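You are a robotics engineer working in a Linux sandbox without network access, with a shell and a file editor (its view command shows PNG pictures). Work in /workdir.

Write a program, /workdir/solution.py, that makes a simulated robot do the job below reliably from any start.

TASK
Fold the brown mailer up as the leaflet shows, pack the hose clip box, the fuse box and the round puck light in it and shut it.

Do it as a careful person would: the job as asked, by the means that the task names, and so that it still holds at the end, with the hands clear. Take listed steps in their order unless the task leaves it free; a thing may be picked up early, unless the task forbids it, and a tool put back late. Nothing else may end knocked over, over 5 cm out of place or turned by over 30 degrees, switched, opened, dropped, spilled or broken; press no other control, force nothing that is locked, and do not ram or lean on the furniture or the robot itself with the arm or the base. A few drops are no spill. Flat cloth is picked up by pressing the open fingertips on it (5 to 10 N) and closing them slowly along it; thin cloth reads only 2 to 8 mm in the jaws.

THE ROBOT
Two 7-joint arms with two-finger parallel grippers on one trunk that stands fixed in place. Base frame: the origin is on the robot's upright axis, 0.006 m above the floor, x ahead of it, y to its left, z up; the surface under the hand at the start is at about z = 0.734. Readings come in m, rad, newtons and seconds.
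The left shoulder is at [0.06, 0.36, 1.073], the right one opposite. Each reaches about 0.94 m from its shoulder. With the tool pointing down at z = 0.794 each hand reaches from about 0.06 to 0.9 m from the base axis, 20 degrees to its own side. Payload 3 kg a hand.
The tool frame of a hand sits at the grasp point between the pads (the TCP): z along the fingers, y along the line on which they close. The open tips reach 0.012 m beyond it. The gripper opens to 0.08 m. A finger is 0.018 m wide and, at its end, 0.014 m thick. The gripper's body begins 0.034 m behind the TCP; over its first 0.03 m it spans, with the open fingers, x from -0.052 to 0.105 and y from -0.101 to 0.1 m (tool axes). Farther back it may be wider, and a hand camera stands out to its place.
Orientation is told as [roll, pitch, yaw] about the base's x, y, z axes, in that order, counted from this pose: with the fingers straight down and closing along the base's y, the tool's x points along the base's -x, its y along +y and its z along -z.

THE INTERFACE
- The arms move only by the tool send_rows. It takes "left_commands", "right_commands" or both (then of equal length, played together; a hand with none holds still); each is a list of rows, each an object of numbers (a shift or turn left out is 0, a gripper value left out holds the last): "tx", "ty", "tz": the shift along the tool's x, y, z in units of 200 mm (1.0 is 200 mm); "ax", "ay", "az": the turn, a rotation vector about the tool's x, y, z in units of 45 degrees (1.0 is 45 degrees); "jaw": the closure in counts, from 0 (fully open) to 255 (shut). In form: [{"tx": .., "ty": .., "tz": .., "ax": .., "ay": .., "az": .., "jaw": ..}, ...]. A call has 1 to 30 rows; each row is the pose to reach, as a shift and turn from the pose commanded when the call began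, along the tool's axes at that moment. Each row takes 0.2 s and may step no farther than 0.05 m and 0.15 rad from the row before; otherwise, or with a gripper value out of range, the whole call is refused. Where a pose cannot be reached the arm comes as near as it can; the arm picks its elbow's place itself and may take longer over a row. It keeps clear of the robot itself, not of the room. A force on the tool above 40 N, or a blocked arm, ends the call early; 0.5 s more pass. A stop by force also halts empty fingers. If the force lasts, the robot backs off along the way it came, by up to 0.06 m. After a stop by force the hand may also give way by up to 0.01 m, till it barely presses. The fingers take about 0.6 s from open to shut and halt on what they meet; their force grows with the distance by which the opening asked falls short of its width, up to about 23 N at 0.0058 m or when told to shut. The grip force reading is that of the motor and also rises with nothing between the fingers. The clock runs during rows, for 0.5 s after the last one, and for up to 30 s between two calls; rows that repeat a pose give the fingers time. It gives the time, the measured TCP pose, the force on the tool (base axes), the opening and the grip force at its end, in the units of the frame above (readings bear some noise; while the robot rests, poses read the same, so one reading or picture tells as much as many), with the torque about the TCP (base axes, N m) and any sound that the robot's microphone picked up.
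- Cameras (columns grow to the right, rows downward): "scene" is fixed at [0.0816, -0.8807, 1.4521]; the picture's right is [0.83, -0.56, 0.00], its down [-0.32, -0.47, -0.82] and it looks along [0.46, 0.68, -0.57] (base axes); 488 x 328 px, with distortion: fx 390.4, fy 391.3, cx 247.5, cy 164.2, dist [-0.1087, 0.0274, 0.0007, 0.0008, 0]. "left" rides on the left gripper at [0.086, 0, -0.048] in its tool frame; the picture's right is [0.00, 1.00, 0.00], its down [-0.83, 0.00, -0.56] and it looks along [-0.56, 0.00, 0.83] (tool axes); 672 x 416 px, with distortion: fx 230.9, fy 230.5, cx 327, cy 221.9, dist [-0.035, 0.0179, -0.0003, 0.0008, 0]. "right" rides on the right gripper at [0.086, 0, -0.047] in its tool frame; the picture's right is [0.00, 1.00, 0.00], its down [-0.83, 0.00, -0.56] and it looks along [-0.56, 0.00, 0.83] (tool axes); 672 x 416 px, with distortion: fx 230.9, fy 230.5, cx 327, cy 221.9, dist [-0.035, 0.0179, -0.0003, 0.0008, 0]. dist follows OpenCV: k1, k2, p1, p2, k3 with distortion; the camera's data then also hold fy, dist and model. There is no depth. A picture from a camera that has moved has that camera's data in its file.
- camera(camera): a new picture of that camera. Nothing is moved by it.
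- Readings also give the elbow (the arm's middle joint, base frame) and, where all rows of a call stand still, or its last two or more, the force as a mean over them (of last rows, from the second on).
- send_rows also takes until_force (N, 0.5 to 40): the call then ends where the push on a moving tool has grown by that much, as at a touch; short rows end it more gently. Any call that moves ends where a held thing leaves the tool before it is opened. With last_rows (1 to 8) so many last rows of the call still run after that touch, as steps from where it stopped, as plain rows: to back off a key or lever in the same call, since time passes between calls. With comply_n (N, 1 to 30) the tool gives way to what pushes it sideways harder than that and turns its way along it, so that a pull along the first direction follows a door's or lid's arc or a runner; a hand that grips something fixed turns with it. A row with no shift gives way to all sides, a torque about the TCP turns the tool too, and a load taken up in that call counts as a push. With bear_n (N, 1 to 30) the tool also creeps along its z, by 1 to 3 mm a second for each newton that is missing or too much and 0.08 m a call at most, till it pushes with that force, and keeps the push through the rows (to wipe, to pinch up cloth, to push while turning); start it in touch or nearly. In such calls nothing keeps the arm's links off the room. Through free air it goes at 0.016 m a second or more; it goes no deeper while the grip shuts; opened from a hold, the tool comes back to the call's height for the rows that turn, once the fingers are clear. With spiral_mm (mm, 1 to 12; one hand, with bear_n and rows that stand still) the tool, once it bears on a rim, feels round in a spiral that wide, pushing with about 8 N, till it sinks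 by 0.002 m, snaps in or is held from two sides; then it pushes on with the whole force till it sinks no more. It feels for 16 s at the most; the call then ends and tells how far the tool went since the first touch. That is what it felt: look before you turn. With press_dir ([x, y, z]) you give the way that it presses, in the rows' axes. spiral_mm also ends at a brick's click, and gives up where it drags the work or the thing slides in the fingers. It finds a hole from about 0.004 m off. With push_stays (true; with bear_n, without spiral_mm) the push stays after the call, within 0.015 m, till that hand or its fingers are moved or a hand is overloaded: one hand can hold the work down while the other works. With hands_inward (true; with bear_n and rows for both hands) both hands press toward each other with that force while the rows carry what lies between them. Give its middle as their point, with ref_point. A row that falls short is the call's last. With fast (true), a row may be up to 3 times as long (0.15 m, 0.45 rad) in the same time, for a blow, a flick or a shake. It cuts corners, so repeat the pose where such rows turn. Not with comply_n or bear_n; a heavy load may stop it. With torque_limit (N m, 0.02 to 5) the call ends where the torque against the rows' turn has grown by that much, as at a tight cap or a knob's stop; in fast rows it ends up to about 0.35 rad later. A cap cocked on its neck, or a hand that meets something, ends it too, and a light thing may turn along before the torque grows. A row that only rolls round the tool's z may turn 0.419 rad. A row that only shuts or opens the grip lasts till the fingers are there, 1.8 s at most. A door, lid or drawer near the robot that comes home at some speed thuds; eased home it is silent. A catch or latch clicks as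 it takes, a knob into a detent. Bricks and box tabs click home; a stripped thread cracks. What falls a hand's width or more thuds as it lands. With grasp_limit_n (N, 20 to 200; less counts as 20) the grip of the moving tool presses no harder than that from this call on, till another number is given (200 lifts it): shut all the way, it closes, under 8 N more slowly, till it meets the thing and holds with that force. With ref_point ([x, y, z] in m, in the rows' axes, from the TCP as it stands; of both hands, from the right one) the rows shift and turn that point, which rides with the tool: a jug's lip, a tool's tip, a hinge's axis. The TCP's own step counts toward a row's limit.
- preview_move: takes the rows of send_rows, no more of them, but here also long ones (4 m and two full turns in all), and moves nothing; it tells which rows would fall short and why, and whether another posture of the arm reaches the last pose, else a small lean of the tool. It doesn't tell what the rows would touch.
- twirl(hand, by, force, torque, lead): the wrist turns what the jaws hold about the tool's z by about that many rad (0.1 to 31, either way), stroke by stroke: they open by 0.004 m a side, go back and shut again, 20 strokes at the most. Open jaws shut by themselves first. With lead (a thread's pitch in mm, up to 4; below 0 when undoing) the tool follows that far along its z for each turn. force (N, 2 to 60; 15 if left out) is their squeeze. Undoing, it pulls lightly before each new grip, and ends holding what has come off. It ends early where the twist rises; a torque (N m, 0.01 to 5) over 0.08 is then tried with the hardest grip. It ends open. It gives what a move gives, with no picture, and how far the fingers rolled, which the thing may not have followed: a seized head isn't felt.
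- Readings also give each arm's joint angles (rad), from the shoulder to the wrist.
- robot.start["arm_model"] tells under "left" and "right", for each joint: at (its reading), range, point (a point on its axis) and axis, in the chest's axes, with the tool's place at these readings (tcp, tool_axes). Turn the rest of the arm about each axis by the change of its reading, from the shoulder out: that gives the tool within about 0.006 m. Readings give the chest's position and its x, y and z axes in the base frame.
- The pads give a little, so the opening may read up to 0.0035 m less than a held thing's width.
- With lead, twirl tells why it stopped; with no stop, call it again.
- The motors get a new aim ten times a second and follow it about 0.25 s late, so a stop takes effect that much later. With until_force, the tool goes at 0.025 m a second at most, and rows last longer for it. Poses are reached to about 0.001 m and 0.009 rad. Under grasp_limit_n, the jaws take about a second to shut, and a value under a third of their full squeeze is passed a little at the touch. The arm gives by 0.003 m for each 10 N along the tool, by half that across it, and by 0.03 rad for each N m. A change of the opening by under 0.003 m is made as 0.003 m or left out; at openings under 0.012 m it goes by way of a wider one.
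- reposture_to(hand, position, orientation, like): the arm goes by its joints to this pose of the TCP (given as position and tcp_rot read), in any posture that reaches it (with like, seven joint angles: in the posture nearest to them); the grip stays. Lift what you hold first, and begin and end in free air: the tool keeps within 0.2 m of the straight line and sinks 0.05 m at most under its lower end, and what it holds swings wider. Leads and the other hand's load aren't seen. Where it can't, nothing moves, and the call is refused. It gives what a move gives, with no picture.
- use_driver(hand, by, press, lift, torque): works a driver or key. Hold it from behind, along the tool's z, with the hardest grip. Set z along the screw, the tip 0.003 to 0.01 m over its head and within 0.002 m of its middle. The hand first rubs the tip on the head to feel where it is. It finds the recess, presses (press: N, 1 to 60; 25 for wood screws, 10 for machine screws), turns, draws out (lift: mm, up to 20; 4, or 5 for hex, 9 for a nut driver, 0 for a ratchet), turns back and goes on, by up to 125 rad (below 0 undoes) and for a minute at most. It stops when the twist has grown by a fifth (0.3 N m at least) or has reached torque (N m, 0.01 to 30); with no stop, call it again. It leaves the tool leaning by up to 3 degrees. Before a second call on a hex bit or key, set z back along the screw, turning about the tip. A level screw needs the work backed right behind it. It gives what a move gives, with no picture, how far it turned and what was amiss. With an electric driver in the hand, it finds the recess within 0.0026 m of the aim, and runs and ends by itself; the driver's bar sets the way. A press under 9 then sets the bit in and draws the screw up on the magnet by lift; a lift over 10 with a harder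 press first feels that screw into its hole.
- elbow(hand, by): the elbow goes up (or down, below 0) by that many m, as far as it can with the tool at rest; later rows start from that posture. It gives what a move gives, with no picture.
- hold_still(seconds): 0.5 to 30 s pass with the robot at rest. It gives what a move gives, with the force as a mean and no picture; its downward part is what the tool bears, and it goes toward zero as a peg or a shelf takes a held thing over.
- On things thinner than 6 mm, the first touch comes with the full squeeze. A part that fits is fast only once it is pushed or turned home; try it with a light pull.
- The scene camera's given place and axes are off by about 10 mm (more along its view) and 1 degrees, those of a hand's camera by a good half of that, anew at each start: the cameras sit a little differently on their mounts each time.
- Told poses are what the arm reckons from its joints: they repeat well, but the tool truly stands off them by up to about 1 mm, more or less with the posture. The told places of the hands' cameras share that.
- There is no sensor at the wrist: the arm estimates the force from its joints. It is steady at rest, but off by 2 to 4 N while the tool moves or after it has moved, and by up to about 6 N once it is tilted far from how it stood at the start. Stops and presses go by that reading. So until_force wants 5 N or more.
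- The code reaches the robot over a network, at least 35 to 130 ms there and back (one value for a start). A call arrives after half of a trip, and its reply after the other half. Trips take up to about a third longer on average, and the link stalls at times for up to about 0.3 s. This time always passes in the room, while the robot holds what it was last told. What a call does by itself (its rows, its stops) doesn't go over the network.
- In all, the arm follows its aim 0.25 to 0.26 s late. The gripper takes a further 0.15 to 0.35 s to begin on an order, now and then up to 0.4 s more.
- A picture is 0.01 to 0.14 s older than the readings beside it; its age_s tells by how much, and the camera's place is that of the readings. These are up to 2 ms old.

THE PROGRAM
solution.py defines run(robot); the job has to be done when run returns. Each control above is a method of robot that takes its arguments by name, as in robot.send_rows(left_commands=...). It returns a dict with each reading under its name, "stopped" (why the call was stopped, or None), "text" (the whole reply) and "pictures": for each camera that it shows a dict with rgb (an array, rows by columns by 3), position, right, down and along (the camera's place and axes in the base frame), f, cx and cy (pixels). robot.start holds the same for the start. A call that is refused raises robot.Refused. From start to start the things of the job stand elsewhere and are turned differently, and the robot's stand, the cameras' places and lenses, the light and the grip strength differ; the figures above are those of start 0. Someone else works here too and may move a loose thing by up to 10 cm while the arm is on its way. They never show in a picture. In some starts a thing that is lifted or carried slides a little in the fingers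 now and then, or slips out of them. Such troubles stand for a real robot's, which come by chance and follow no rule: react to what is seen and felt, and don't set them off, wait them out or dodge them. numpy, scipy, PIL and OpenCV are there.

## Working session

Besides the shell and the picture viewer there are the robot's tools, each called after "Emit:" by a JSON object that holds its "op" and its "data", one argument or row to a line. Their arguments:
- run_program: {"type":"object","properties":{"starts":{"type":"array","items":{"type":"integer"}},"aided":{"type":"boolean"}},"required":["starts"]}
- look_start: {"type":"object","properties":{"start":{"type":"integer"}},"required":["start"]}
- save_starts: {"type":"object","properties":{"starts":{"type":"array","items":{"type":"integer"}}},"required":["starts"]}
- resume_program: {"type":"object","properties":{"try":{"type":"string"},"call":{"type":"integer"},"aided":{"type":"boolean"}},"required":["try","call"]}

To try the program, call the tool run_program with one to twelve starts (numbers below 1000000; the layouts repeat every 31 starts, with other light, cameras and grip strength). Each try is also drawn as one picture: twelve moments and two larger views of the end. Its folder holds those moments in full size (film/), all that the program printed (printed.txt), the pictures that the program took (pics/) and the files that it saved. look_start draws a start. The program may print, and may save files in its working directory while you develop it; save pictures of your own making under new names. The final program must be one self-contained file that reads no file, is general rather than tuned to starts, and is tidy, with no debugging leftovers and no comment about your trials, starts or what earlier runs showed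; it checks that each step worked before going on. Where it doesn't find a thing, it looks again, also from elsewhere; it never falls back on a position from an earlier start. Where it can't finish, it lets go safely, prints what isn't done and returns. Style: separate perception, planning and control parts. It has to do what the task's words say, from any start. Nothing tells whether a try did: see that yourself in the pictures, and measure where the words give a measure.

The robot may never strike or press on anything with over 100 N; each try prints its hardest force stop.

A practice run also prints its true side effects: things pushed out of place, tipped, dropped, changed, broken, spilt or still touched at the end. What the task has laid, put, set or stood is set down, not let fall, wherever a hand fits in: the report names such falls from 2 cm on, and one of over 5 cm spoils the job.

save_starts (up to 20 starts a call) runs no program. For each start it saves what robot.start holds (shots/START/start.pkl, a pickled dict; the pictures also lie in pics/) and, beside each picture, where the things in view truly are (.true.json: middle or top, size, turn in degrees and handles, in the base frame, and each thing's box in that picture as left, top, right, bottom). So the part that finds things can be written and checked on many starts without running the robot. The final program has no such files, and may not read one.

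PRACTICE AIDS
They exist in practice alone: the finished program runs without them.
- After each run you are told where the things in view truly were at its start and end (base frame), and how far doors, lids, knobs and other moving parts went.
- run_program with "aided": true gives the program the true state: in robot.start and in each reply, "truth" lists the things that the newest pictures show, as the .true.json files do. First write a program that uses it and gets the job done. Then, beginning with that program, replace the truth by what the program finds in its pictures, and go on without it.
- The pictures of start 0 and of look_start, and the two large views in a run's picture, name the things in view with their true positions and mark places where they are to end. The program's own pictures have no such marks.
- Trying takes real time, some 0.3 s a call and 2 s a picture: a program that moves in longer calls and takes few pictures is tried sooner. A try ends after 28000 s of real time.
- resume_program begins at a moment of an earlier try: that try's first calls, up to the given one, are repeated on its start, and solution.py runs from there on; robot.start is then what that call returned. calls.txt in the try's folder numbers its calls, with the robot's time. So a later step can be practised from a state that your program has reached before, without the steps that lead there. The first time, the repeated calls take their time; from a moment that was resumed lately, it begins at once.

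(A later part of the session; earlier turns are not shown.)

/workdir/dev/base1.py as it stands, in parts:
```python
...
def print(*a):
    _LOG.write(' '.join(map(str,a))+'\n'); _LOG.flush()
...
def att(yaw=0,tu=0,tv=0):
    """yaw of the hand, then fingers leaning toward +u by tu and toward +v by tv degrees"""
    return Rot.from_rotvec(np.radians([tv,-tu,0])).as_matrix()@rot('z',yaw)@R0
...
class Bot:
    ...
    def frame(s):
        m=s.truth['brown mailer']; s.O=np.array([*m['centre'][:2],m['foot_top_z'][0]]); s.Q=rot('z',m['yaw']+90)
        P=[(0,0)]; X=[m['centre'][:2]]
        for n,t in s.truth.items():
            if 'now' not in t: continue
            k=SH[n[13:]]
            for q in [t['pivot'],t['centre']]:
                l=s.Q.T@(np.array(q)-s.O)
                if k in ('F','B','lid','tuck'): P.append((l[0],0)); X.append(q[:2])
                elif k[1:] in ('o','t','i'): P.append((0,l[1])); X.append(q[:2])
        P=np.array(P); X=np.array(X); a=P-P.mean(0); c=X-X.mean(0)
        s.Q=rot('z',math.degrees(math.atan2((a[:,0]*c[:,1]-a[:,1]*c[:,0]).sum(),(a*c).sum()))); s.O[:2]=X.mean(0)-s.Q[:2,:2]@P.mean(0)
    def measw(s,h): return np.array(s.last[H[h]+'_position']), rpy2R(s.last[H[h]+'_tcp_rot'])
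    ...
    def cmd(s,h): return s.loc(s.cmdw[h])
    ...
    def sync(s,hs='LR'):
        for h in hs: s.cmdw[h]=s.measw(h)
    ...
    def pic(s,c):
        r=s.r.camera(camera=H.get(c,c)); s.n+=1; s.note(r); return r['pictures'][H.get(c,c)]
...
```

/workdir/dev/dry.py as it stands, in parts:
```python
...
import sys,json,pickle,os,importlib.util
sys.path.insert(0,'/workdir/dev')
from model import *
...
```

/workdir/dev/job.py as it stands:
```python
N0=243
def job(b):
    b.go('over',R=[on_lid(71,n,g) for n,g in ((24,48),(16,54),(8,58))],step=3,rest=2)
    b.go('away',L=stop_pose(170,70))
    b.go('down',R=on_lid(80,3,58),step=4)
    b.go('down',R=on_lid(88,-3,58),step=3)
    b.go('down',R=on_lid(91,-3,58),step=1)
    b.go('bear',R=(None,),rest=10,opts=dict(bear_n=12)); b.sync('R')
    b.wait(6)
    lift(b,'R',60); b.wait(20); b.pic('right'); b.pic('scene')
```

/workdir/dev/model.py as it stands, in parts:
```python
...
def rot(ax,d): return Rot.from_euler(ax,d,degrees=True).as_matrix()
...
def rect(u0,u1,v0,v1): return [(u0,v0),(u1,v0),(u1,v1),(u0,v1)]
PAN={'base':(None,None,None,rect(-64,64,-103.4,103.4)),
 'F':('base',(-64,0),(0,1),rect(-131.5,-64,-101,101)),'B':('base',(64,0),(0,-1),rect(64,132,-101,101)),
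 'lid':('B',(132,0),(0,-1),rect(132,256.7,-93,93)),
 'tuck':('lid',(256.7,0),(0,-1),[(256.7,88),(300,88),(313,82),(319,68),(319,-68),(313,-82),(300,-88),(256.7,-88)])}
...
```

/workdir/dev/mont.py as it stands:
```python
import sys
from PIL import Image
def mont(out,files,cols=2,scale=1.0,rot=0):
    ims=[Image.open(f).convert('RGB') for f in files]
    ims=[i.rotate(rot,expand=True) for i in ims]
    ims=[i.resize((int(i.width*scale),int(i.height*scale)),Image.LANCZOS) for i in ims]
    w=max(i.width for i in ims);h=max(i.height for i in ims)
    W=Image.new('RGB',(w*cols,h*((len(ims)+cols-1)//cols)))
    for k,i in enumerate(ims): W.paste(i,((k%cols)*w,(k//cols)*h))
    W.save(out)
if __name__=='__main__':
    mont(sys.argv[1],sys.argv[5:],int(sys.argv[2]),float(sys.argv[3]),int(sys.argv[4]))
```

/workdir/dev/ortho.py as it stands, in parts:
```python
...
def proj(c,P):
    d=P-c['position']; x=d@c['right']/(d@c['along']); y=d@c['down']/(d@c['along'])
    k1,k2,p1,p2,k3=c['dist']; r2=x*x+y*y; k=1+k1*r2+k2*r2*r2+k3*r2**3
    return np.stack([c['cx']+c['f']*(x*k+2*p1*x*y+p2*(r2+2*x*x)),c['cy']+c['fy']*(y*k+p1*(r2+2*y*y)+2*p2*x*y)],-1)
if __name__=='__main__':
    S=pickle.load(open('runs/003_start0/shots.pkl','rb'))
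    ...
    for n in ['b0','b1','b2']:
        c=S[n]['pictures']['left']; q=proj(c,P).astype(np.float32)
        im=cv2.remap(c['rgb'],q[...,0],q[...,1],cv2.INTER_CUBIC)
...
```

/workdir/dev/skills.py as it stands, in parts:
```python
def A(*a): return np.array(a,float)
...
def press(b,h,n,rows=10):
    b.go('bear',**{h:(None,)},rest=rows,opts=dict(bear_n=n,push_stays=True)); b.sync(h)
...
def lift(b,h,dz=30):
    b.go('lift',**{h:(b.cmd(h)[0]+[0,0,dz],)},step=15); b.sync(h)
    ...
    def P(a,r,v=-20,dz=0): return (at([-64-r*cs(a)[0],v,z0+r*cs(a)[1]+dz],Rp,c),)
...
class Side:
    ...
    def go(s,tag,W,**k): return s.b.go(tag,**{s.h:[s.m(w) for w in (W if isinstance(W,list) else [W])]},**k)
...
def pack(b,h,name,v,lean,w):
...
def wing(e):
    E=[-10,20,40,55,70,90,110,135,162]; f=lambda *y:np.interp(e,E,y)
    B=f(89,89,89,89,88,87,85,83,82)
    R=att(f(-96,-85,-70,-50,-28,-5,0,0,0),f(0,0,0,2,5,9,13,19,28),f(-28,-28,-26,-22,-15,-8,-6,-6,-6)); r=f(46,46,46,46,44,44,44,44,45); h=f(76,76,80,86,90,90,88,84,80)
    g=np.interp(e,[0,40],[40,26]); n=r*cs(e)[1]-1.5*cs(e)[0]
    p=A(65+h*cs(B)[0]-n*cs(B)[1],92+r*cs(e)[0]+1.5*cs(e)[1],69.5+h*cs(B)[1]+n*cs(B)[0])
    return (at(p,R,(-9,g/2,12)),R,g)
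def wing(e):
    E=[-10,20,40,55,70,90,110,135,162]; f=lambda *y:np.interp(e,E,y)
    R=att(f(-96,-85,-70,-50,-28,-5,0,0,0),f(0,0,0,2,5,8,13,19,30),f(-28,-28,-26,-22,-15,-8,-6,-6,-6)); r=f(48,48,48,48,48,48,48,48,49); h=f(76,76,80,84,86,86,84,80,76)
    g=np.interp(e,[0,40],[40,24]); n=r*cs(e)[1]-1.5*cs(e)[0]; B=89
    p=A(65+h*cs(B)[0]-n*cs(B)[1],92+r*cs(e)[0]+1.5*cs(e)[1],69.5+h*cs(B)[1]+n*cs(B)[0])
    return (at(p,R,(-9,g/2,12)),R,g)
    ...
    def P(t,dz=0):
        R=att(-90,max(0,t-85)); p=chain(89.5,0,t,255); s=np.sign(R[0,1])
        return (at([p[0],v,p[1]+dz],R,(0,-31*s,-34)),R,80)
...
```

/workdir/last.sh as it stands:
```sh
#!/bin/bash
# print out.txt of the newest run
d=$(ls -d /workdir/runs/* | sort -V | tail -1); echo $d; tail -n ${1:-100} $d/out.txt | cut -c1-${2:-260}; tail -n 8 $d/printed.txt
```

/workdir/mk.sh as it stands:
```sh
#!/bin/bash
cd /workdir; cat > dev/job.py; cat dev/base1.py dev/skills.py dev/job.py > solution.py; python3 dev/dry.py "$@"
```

Emit:
{"op": "resume_program", "data": {
  "try": "046_start8",
  "call": 243,
  "aided": true
}}

```text
start 8: the program ran to its end; ended at 631 s after 11 calls; force stops 0; side effects: none; picture: runs/048_start8/film.png
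truly, at the start (base frame, m): brown mailer middle [0.459, 0.024, 0.746], turned -94.0 degrees; hose clip box middle [0.568, -0.336, 0.754], turned -102.0 degrees; brown mailer inside top [0.463, 0.024, 0.747], turned -94.0 degrees; fuse box middle [0.518, 0.345, 0.753], turned -89.0 degrees; round puck light middle [0.598, 0.283, 0.753], turned -36.0 degrees; brown mailer right wall top middle [0.447, -0.15, 0.746], turned to 0.0 degrees (shut 90.0, open 0.0); brown mailer right inner wall middle [0.445, -0.187, 0.746], turned to 0.0 degrees (shut 90.0, open 0.0); brown mailer right back ear middle [0.547, -0.11, 0.746], turned to 0.0 degrees (shut 90.0, open 0.0); brown mailer right outer wall middle [0.45, -0.113, 0.746], turned to 0.0 degrees (shut 90.0, open 0.0); brown mailer left inner wall middle [0.473, 0.236, 0.746], turned to 0.0 degrees (shut 90.0, open 0.0); brown mailer right lid wing middle [0.646, -0.106, 0.746], turned to 0.0 degrees (shut 90.0, open 0.0); brown mailer left wall top middle [0.47, 0.199, 0.746], turned to 0.0 degrees (shut 90.0, open 0.0); brown mailer right front ear middle [0.354, -0.098, 0.746], turned to -0.0 degrees (shut 90.0, open 0.0); brown mailer left back ear middle [0.564, 0.147, 0.746], turned to 0.0 degrees (shut 90.0, open 0.0); brown mailer left outer wall middle [0.468, 0.162, 0.746], turned to 0.0 degrees (shut 90.0, open 0.0); brown mailer back wall middle [0.557, 0.018, 0.746], turned to -0.0 degrees (shut 90.0, open 0.0)
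truly, at the end (base frame, m): brown mailer middle [0.512, 0.007, 0.746], turned 0.0 degrees; brown mailer lid middle [0.512, 0.007, 0.812], turned to 91.1 degrees (shut 90.0, open 0.0); brown mailer front wall middle [0.512, -0.058, 0.78], turned to 89.3 degrees (shut 90.0, open 0.0); brown mailer tuck flap middle [0.512, -0.055, 0.779], turned to 88.6 degrees (shut 90.0, open 0.0); brown mailer left wall top middle [0.412, 0.008, 0.814], turned to 88.0 degrees (shut 90.0, open 0.0); brown mailer back wall middle [0.513, 0.07, 0.78], turned to 91.0 degrees (shut 90.0, open 0.0); brown mailer right wall top middle [0.613, 0.006, 0.814], turned to 88.1 degrees (shut 90.0, open 0.0); brown mailer left lid wing middle [0.421, 0.008, 0.786], turned to 90.4 degrees (shut 90.0, open 0.0); brown mailer left inner wall middle [0.416, 0.008, 0.781], turned to 91.4 degrees (shut 90.0, open 0.0); brown mailer right inner wall middle [0.609, 0.006, 0.781], turned to 91.3 degrees (shut 90.0, open 0.0); brown mailer left outer wall middle [0.409, 0.008, 0.78], turned to 89.6 degrees (shut 90.0, open 0.0); brown mailer right outer wall middle [0.616, 0.006, 0.78], turned to 89.6 degrees (shut 90.0, open 0.0); brown mailer left back ear middle [0.413, 0.042, 0.778], turned to 89.6 degrees (shut 90.0, open 0.0); brown mailer right back ear middle [0.613, 0.041, 0.778], turned to 89.6 degrees (shut 90.0, open 0.0)
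truly, parts that move: brown mailer right wall top turns from 90 (shut) to 0 (open) degrees: 0 at the start, 0 to 88.1 on the way, 88.1 at the end; brown mailer right inner wall turns from 90 (shut) to 0 (open) degrees: 0 at the start, 0 to 91.3 on the way, 91.3 at the end; brown mailer right back ear turns from 90 (shut) to 0 (open) degrees: 0 at the start, 0 to 89.6 on the way, 89.6 at the end; brown mailer right outer wall turns from 90 (shut) to 0 (open) degrees: 0 at the start, 0 to 89.6 on the way, 89.6 at the end; brown mailer left inner wall turns from 90 (shut) to 0 (open) degrees: 0 at the start, 0 to 91.4 on the way, 91.4 at the end; brown mailer right lid wing turns from 90 (shut) to 0 (open) degrees: 0 at the start, 0 to 0 on the way, 0 at the end; brown mailer left wall top turns from 90 (shut) to 0 (open) degrees: 0 at the start, 0 to 88 on the way, 88 at the end; brown mailer right front ear turns from 90 (shut) to 0 (open) degrees: -0 at the start, -0 to 89.6 on the way, 89.6 at the end
```

```bash
cd /workdir && ./last.sh 100 300 | sed -E 's/ [LR](be|fe|i|o|t)=[-0-9.]+//g'; python3 dev/mont.py pics/b.png 1 1.0 180 $(ls runs/048_start8/pics/*right.png | tail -1);  python3 dev/mont.py pics/a.png 2 1.0 0 pics/b.png runs/048_start8/film/11*
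```

```text
/workdir/runs/048_start8
[244] over R(-46 0 107.5) F(4 1 1) g57.8 |M -1 -1 2 y0 t0| B=91 F=89 Lw=91 lid=69 tuck=103
[245] away L(184 1 74.2) F(-1 -1 0) g79.3 |M -2 -1 2 y0 t0| B=91 F=89 Lw=91 lid=69 tuck=103
[246] down R(-50 -0 97.4) F(2 0 3) g57.8 |M -2 -1 2 y0 t0| B=91 F=89 Lw=91 lid=78 tuck=99
[247] down R(-50 -0 88.1) F(1 2 4) g57.7 |M -2 -1 2 y0 t0| B=91 F=89 Lw=91 lid=87 tuck=93
[248] down R(-50 -0 84.2) F(-0 2 2) g57.7 |M -2 -1 2 y0 t0| B=91 F=89 Lw=90 lid=90 tuck=90
[249] bear R(-50 -0 81.7) F(0 4 10) g57.6 |M -2 -1 2 y0 t0| B=91 F=89 Lw=90 lid=91 tuck=88
[250] wait L(184 1 74.2) F(-0 -1 0) g79.3 R(-50 -0 81.7) F(0 4 12) g57.6 |M -2 -2 2 y0 t0| B=91 F=89 Lw=90 lid=91 tuck=88
[251] lift R(-50 -0 136.3) F(1 1 -0) g57.8 |M -2 -1 2 y0 t0| B=91 F=89 Lw=90 lid=91 tuck=89
[252] wait L(184 1 74.1) F(0 -0 1) g79.3 R(-50 -0 136.3) F(2 1 -1) g57.8 |M -2 -1 2 y0 t0| B=91 F=89 Lw=90 lid=91 tuck=89
```

View /workdir/pics/a.png

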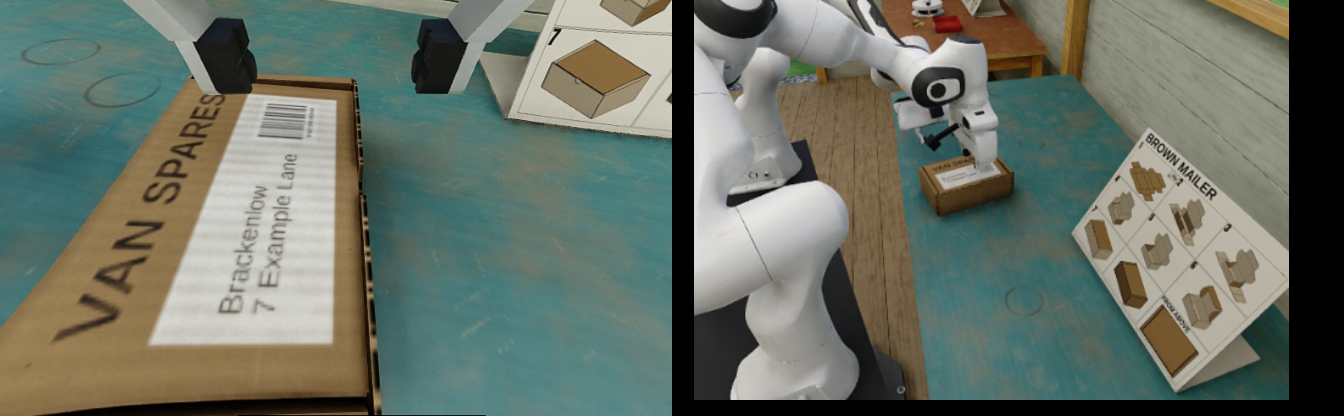

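```bash
cd /workdir
cat > dev/layouts.py <<'E'
import sys,json,pickle,glob; sys.path.insert(0,'/workdir/dev')
from model import *
from ortho import proj
def tile(s,res=5):
    st=pickle.load(open(f'/workdir/shots/{s}/start.pkl','rb')); T={}
    for f in glob.glob(f'/workdir/shots/{s}/pics/*.true.json'):
        for t in json.load(open(f))['things']: T[t['name']]=t
    m=T['brown mailer']; z=m['foot_top_z'][0]
    X,Y=np.meshgrid(np.arange(1200,50,-res),np.arange(800,-800,-res),indexing='ij'); P=np.stack([X/1000,Y/1000,0*X+z],-1)
    im=np.zeros(X.shape+(3,),np.uint8); best=np.zeros(X.shape)-999
    for c in st['pictures'].values():
        c={k:(np.array(v) if isinstance(v,list) else v) for k,v in c.items()}
        q=proj(c,P).astype(np.float32); o=cv2.remap(c['rgb'],q[...,0],q[...,1],cv2.INTER_LINEAR); d=P-c['position']
        ok=(o.sum(-1)>0)&(d@c['along']>0.4*np.linalg.norm(d,axis=-1)); sc=np.where(ok,o[...,1].astype(int)-o[...,0],-999); k=sc>best; im[k]=o[k]; best[k]=sc[k]
    im=np.ascontiguousarray(im[...,::-1]); px=lambda P:np.round(np.c_[800-P[:,1],1200-P[:,0]]/res).astype(np.int32)
    for n,v in PAN.items():
        Q=np.array(v[3])@rot('z',m['yaw']+90)[:2,:2].T+np.array(m['centre'][:2])*1000; cv2.fillPoly(im,[px(Q)],(60,130,200) if n!='base' else (30,70,120))
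    for n,col in (('hose clip box',(255,60,0)),('fuse box',(0,0,255)),('round puck light',(255,255,255)),('mailer leaflet',(0,255,255))):
        if n in T:
            t=T[n]; a,b=np.array(t['size'][:2])*500; Q=np.array(rect(-a,a,-b,b))@rot('z',t['yaw'])[:2,:2].T+np.array(t['centre'][:2])*1000; (cv2.fillPoly(im,[px(Q)],col) if 'leaf' not in n else cv2.polylines(im,[px(Q)],True,col,1))
    cv2.putText(im,f'{s}',(3,14),0,.5,(255,255,255),2); return im
if __name__=='__main__':
    S=list(map(int,sys.argv[1:])); ims=[tile(s) for s in S]
    while len(ims)%5: ims.append(ims[0]*0)
    cv2.imwrite('/workdir/pics/a.png',np.vstack([np.hstack(ims[i:i+5]) for i in range(0,len(ims),5)]))
E
python3 dev/layouts.py $(seq 0 30)
```

```text
(no output)
```

View /workdir/pics/a.png

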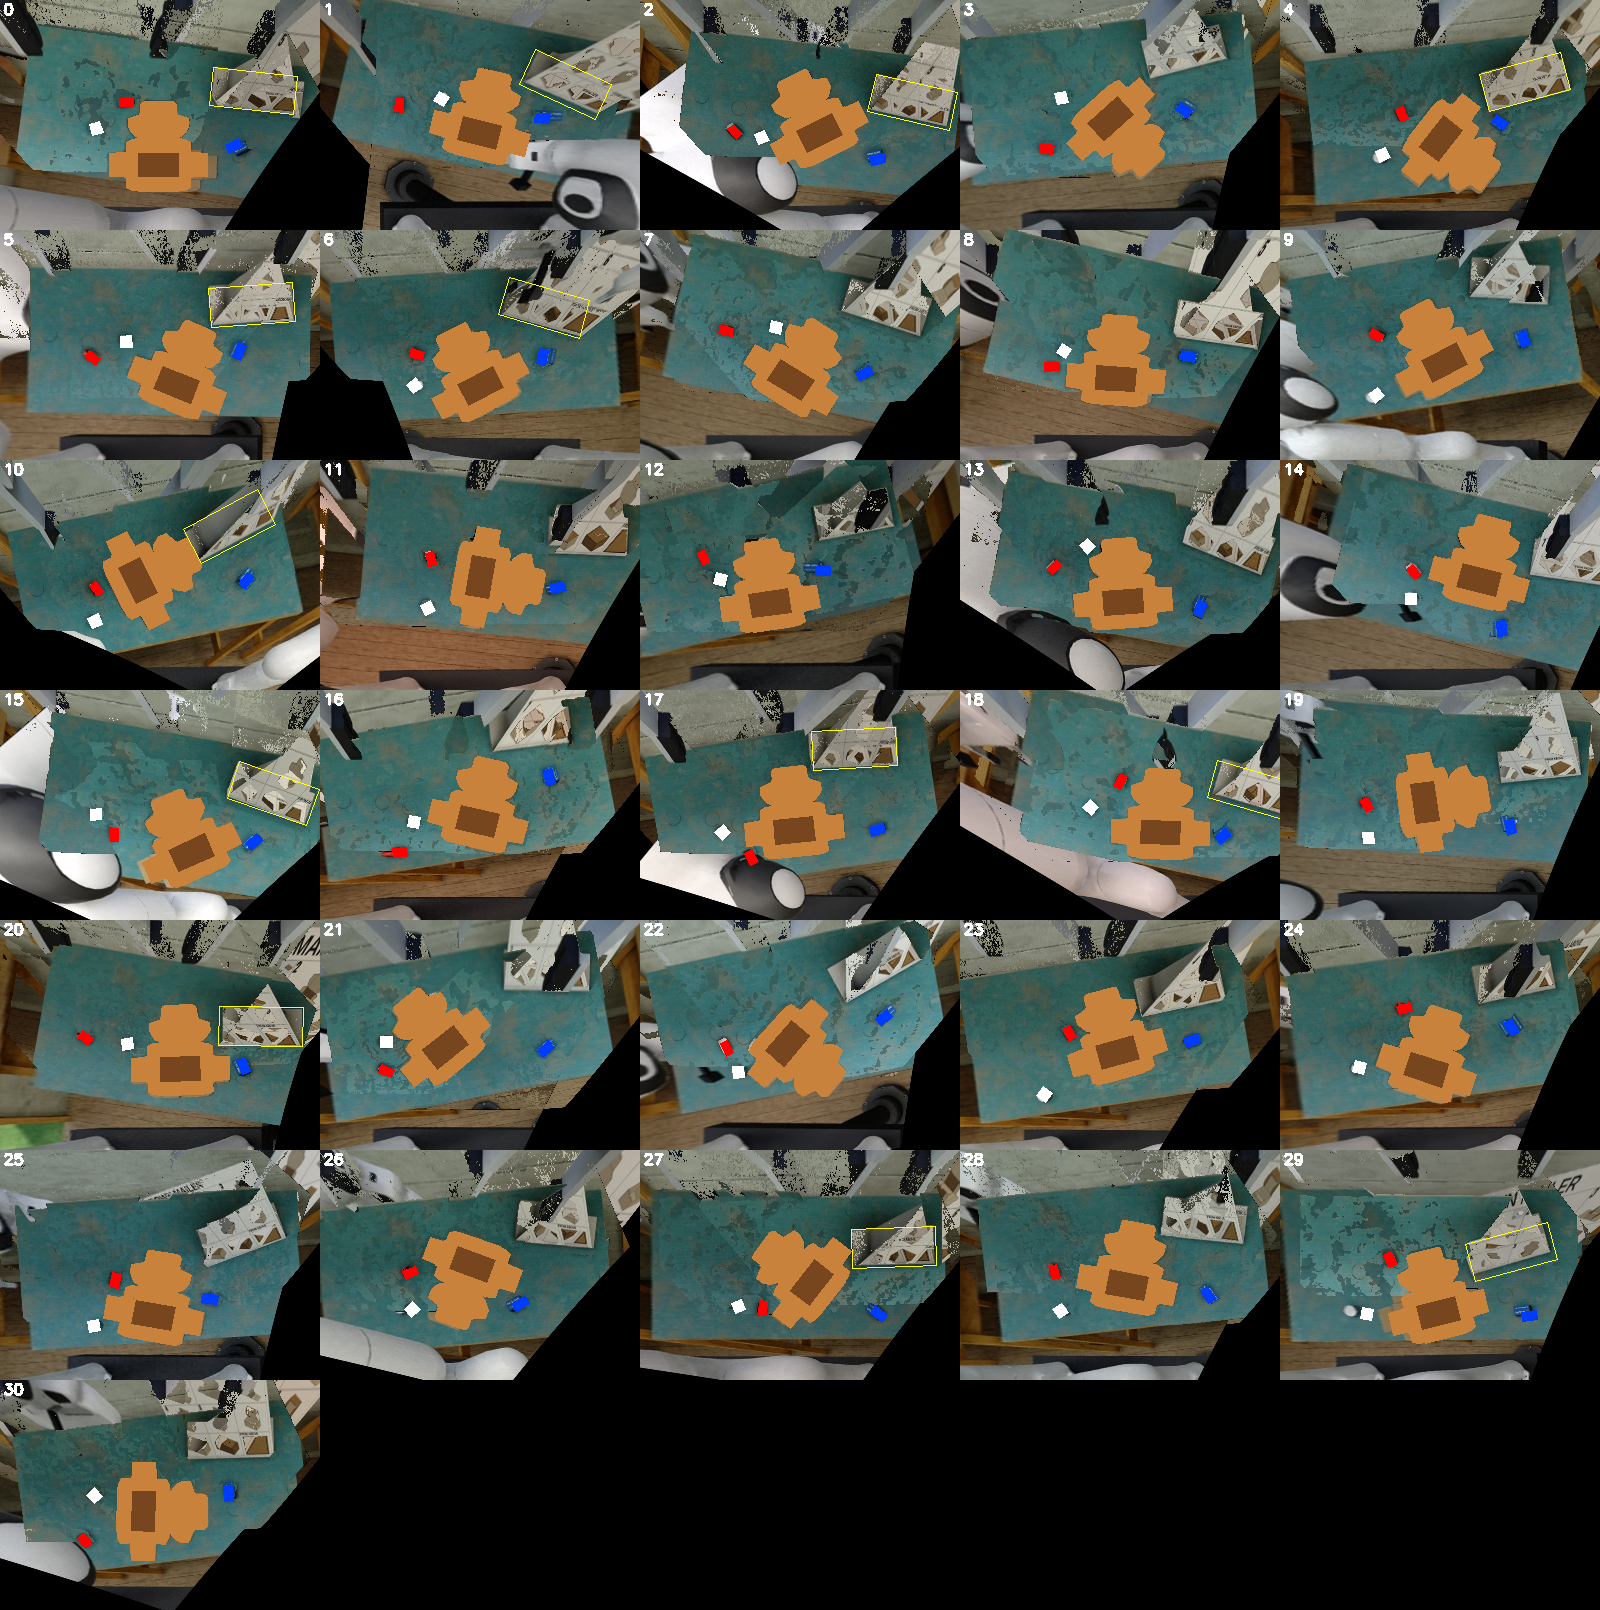

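Emit:
{"op": "save_starts", "data": {
  "starts": [31,62,93,124,155,34,65,96,127,158,39,70,101,132,163,57,88,119,150,181]
}}

```text
shots/31: start.pkl, pics/000_scene.true.json, pics/000_right.true.json, pics/000_left.true.json
shots/62: start.pkl, pics/000_scene.true.json, pics/000_right.true.json, pics/000_left.true.json
shots/93: start.pkl, pics/000_scene.true.json, pics/000_right.true.json, pics/000_left.true.json
shots/124: start.pkl, pics/000_scene.true.json, pics/000_right.true.json, pics/000_left.true.json
shots/155: start.pkl, pics/000_scene.true.json, pics/000_right.true.json, pics/000_left.true.json
shots/34: start.pkl, pics/000_scene.true.json, pics/000_right.true.json, pics/000_left.true.json
shots/65: start.pkl, pics/000_scene.true.json, pics/000_right.true.json, pics/000_left.true.json
shots/96: start.pkl, pics/000_scene.true.json, pics/000_right.true.json, pics/000_left.true.json
shots/127: start.pkl, pics/000_scene.true.json, pics/000_right.true.json, pics/000_left.true.json
shots/158: start.pkl, pics/000_scene.true.json, pics/000_right.true.json, pics/000_left.true.json
shots/39: start.pkl, pics/000_scene.true.json, pics/000_right.true.json, pics/000_left.true.json
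shots/70: start.pkl, pics/000_scene.true.json, pics/000_right.true.json, pics/000_left.true.json
shots/101: start.pkl, pics/000_scene.true.json, pics/000_right.true.json, pics/000_left.true.json
shots/132: start.pkl, pics/000_scene.true.json, pics/000_right.true.json, pics/000_left.true.json
shots/163: start.pkl, pics/000_scene.true.json, pics/000_right.true.json, pics/000_left.true.json
shots/57: start.pkl, pics/000_scene.true.json, pics/000_right.true.json, pics/000_left.true.json
shots/88: start.pkl, pics/000_scene.true.json, pics/000_right.true.json, pics/000_left.true.json
shots/119: start.pkl, pics/000_scene.true.json, pics/000_right.true.json, pics/000_left.true.json
shots/150: start.pkl, pics/000_scene.true.json, pics/000_right.true.json, pics/000_left.true.json
shots/181: start.pkl, pics/000_scene.true.json, pics/000_right.true.json, pics/000_left.true.json
```

```bash
cd /workdir && python3 dev/layouts.py 31 62 93 124 155 34 65 96 127 158 39 70 101 132 163 57 88 119 150 181; python3 - <<'E'
import pickle,numpy as np,glob,json
for s in [0,31,62,93,124,155,3,34,65,8,39,70,1,2,14,15,18]:
    st=pickle.load(open(f'/workdir/shots/{s}/start.pkl','rb')); c=st['pictures']['left']; sc=st['pictures']['scene']
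    T={}
    for f in glob.glob(f'/workdir/shots/{s}/pics/*.true.json'):
        for t in json.load(open(f))['things']: T[t['name']]=t
    print(s,T['brown mailer']['foot_top_z'][0],np.round(st['left_position'],2),np.round(st['right_position'],2),np.round(st['left_tcp_rot'],2),st['chest position'][2],round(c['f']),c['rgb'].shape[:2],np.round(np.array(c['position'])-st['left_position'],4),np.round(sc['position'],2))
print(st.keys(), c.keys())
E
```

```text
0 0.734 [0.49 0.29 1.02] [ 0.59 -0.22  0.99] [0. 0. 0.] 1.073 231 (416, 672) [-0.0847  0.0008  0.0468] [ 0.08 -0.88  1.45]
31 0.742 [0.59 0.33 0.99] [ 0.51 -0.21  1.07] [0. 0. 0.] 1.0729 231 (416, 672) [-0.085   0.001   0.0466] [ 0.23 -0.78  1.63]
62 0.748 [0.54 0.28 1.04] [ 0.57 -0.16  1.05] [ 0. -0. -0.] 1.0729 231 (416, 672) [-0.0814  0.0012  0.0413] [ 0.23 -0.85  1.56]
93 0.748 [0.47 0.25 1.08] [ 0.52 -0.22  1.02] [ 0. -0. -0.] 1.073 231 (416, 672) [-0.0849  0.0009  0.0464] [ 0.25 -0.97  1.4 ]
124 0.744 [0.56 0.33 1.07] [ 0.64 -0.27  1.02] [ 0. -0.  0.] 1.0728 231 (416, 672) [-0.0849  0.0007  0.0464] [0.19 0.72 1.47]
155 0.731 [0.52 0.32 1.03] [ 0.62 -0.2   1.01] [0. 0. 0.] 1.0732 231 (416, 672) [-0.0848  0.0009  0.0466] [-0.04 -0.79  1.48]
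3 0.749 [0.46 0.3  1.01] [ 0.54 -0.13  1.07] [0. 0. 0.] 1.073 231 (416, 672) [-0.085   0.0009  0.0465] [ 0.44 -1.06  1.8 ]
34 0.747 [0.44 0.26 0.98] [ 0.64 -0.14  1.09] [0. 0. 0.] 1.0728 231 (416, 672) [-0.0849  0.0009  0.0462] [ 0.3  -0.97  1.86]
65 0.744 [0.52 0.21 1.08] [ 0.5  -0.17  1.08] [0. 0. 0.] 1.0729 231 (416, 672) [-0.0851  0.001   0.0464] [ 0.19 -1.21  1.61]
8 0.744 [0.54 0.27 1.02] [ 0.5  -0.17  0.99] [0. 0. 0.] 1.0729 231 (416, 672) [-0.0857  0.0007  0.0462] [ 0.17 -0.86  1.46]
39 0.737 [0.49 0.28 1.  ] [ 0.65 -0.19  1.01] [ 0.  0. -0.] 1.0732 231 (416, 672) [-0.0818  0.0011  0.0421] [ 0.13 -0.72  1.6 ]
70 0.747 [0.47 0.29 1.02] [ 0.59 -0.16  1.06] [0. 0. 0.] 1.0729 231 (416, 672) [-0.0849  0.0011  0.0464] [-0.1   1.04  1.36]
1 0.748 [0.5  0.23 1.  ] [ 0.65 -0.21  1.08] [0. 0. 0.] 1.0729 231 (416, 672) [-0.085   0.0011  0.0465] [0.57 0.75 1.47]
2 0.743 [0.56 0.15 1.  ] [ 0.61 -0.3   1.02] [ 0.  0. -0.] 1.073 231 (416, 672) [-0.0848  0.0013  0.0469] [ 0.13 -0.68  1.66]
14 0.741 [0.62 0.11 1.02] [ 0.43 -0.33  0.98] [0. 0. 0.] 1.0727 231 (416, 672) [-0.0831  0.001   0.0439] [ 0.2 -1.   1.5]
15 0.743 [0.54 0.16 1.07] [ 0.53 -0.36  1.06] [0. 0. 0.] 1.0732 231 (416, 672) [-0.0851  0.0007  0.0465] [-0.01 -0.72  1.61]
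18 0.745 [0.48 0.06 1.  ] [ 0.51 -0.48  1.  ] [ 0.  0. -0.] 1.0731 231 (416, 672) [-0.0851  0.0013  0.0466] [-0.12 -0.76  1.45]
dict_keys(['stopped', 'text', 't', 'left_position', 'left_tcp_rot', 'left_wrist_force', 'left_moment', 'left_finger_gap', 'left_grasp_force', 'left_joint angles', 'left_elbow', 'right_position', 'right_tcp_rot', 'right_wrist_force', 'right_moment', 'right_finger_gap', 'right_grasp_force', 'right_joint angles', 'right_elbow', 'chest position', 'chest axes', 'pictures', 'arm_model']) dict_keys(['position', 'right', 'down', 'along', 'f', 'cx', 'cy', 'fy', 'dist', 'model', 'age_s', 'rgb'])
```

View /workdir/pics/a.png

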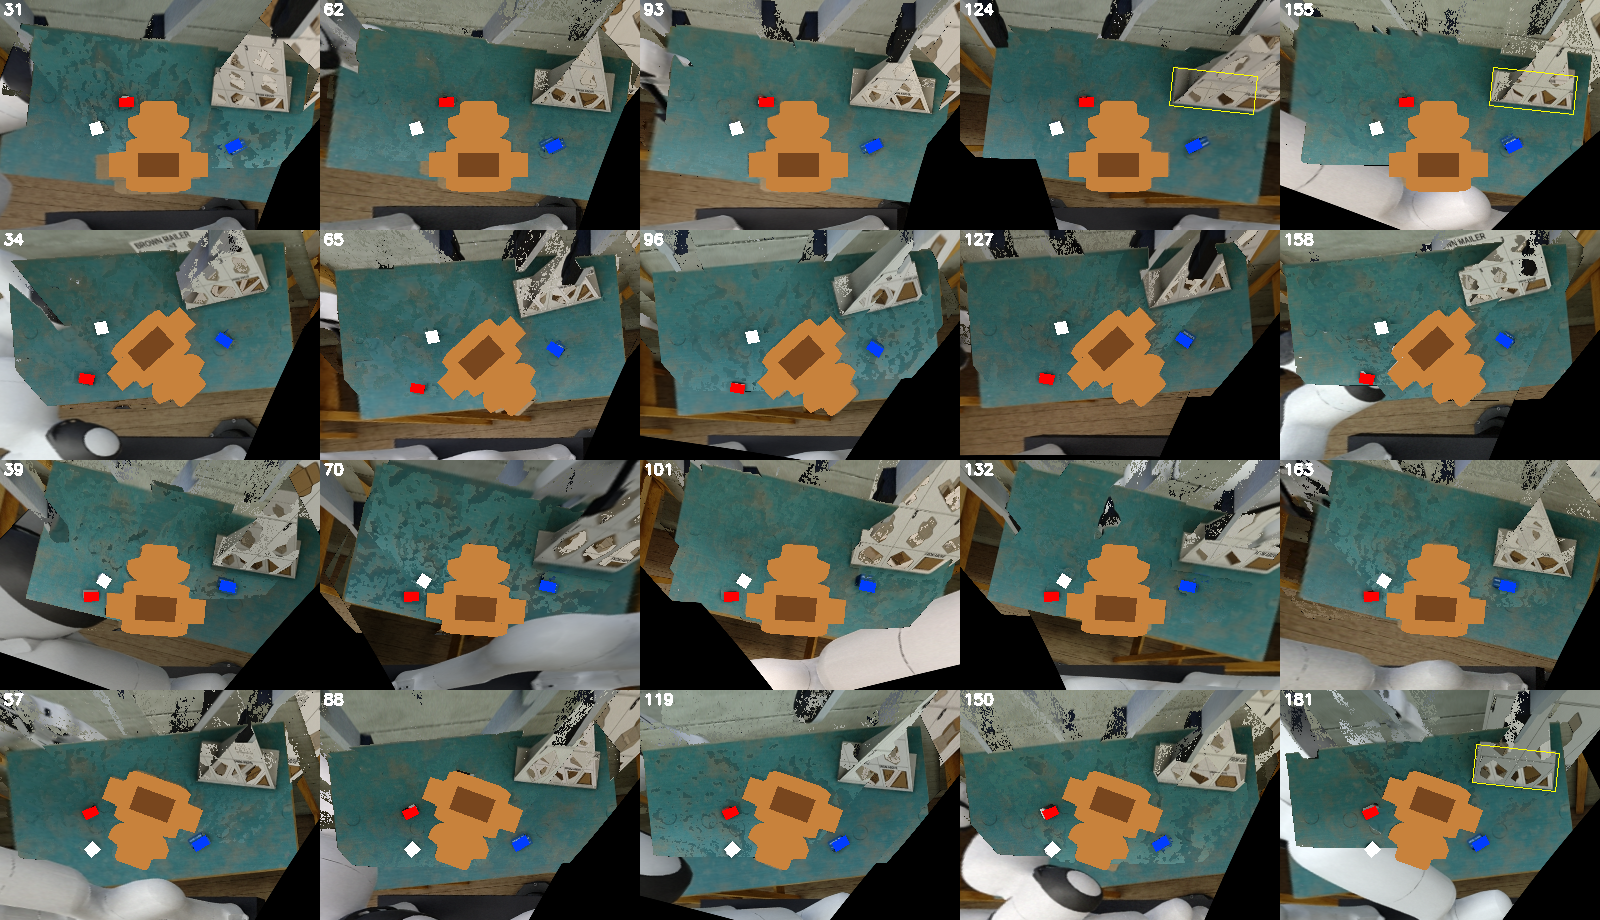

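```bash
cd /workdir && ./mk.sh 26 <<'E'
def job(b):
    O,Q=b.O.copy(),b.Q.copy(); c=(O+Q@[.075,0,0])*1000; S=[]
    def shot(h,tag): S.append((tag,h,b.pic(h),b.measw(h),b.truth))
    b.O=A(0,0,.74); b.Q=np.eye(3); b.quiet=True
    home={'L':([500,280,350],att(0,-20),80),'R':([500,-280,350],att(0,-20),80)}
    b.go('up',**{h:([*b.cmd(h)[0][:2],350],) for h in 'LR'}); b.go('home',**home); shot('L','survey'); shot('R','survey')
    for h,s,o in (('L',1,'R'),('R',-1,'L')):
        b.go('aside',**{o:([400,-450*s,350],att(0,-20))})
        for k,(d,R) in enumerate((((0,0,300),att(0,-34)),((-100,0,300),att(0,5)),((0,120*s,300),att(-90*s)),((40,0,300),att(-170*s,10)),((0,60*s,170),att(-90*s)),((-80,0,150),att(0,0)))):
            b.go('v',**{h:([c[0]+d[0],c[1]+d[1],d[2]],R)},rstep=.149); shot(h,k)
        b.go('aside',**{h:([400,450*s,350],att(0,-20))})
    pickle.dump((O,Q,S),open('shots.pkl','wb'))
    for p in ((40,0),(0,-137)):
        b.pic('scene'); b.frame(); yw=math.degrees(math.atan2(b.Q[1,0],b.Q[0,0]))
        y=(90+yw+90)%180-90-yw
        b.quiet=True; b.go('over',L=[([*p,150],att(y),80),([*p,22],)]); b.quiet=False
        press(b,'L',12); P,R=b.cmd('L'); cc=A(75,0,0)
        b.go('turn',L=[(cc+rot('z',-a)@(P-cc),rot('z',-a)@R) for a in range(3,46,3)],step=12,opts=dict(bear_n=12)); b.sync('L')
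        b.go('shift',L=(b.cmd('L')[0]+b.Q.T@[0,30,0],),step=8,opts=dict(bear_n=12)); b.sync('L')
        lift(b,'L',60)
E
```

```text
dry: calls 44 time 50
```

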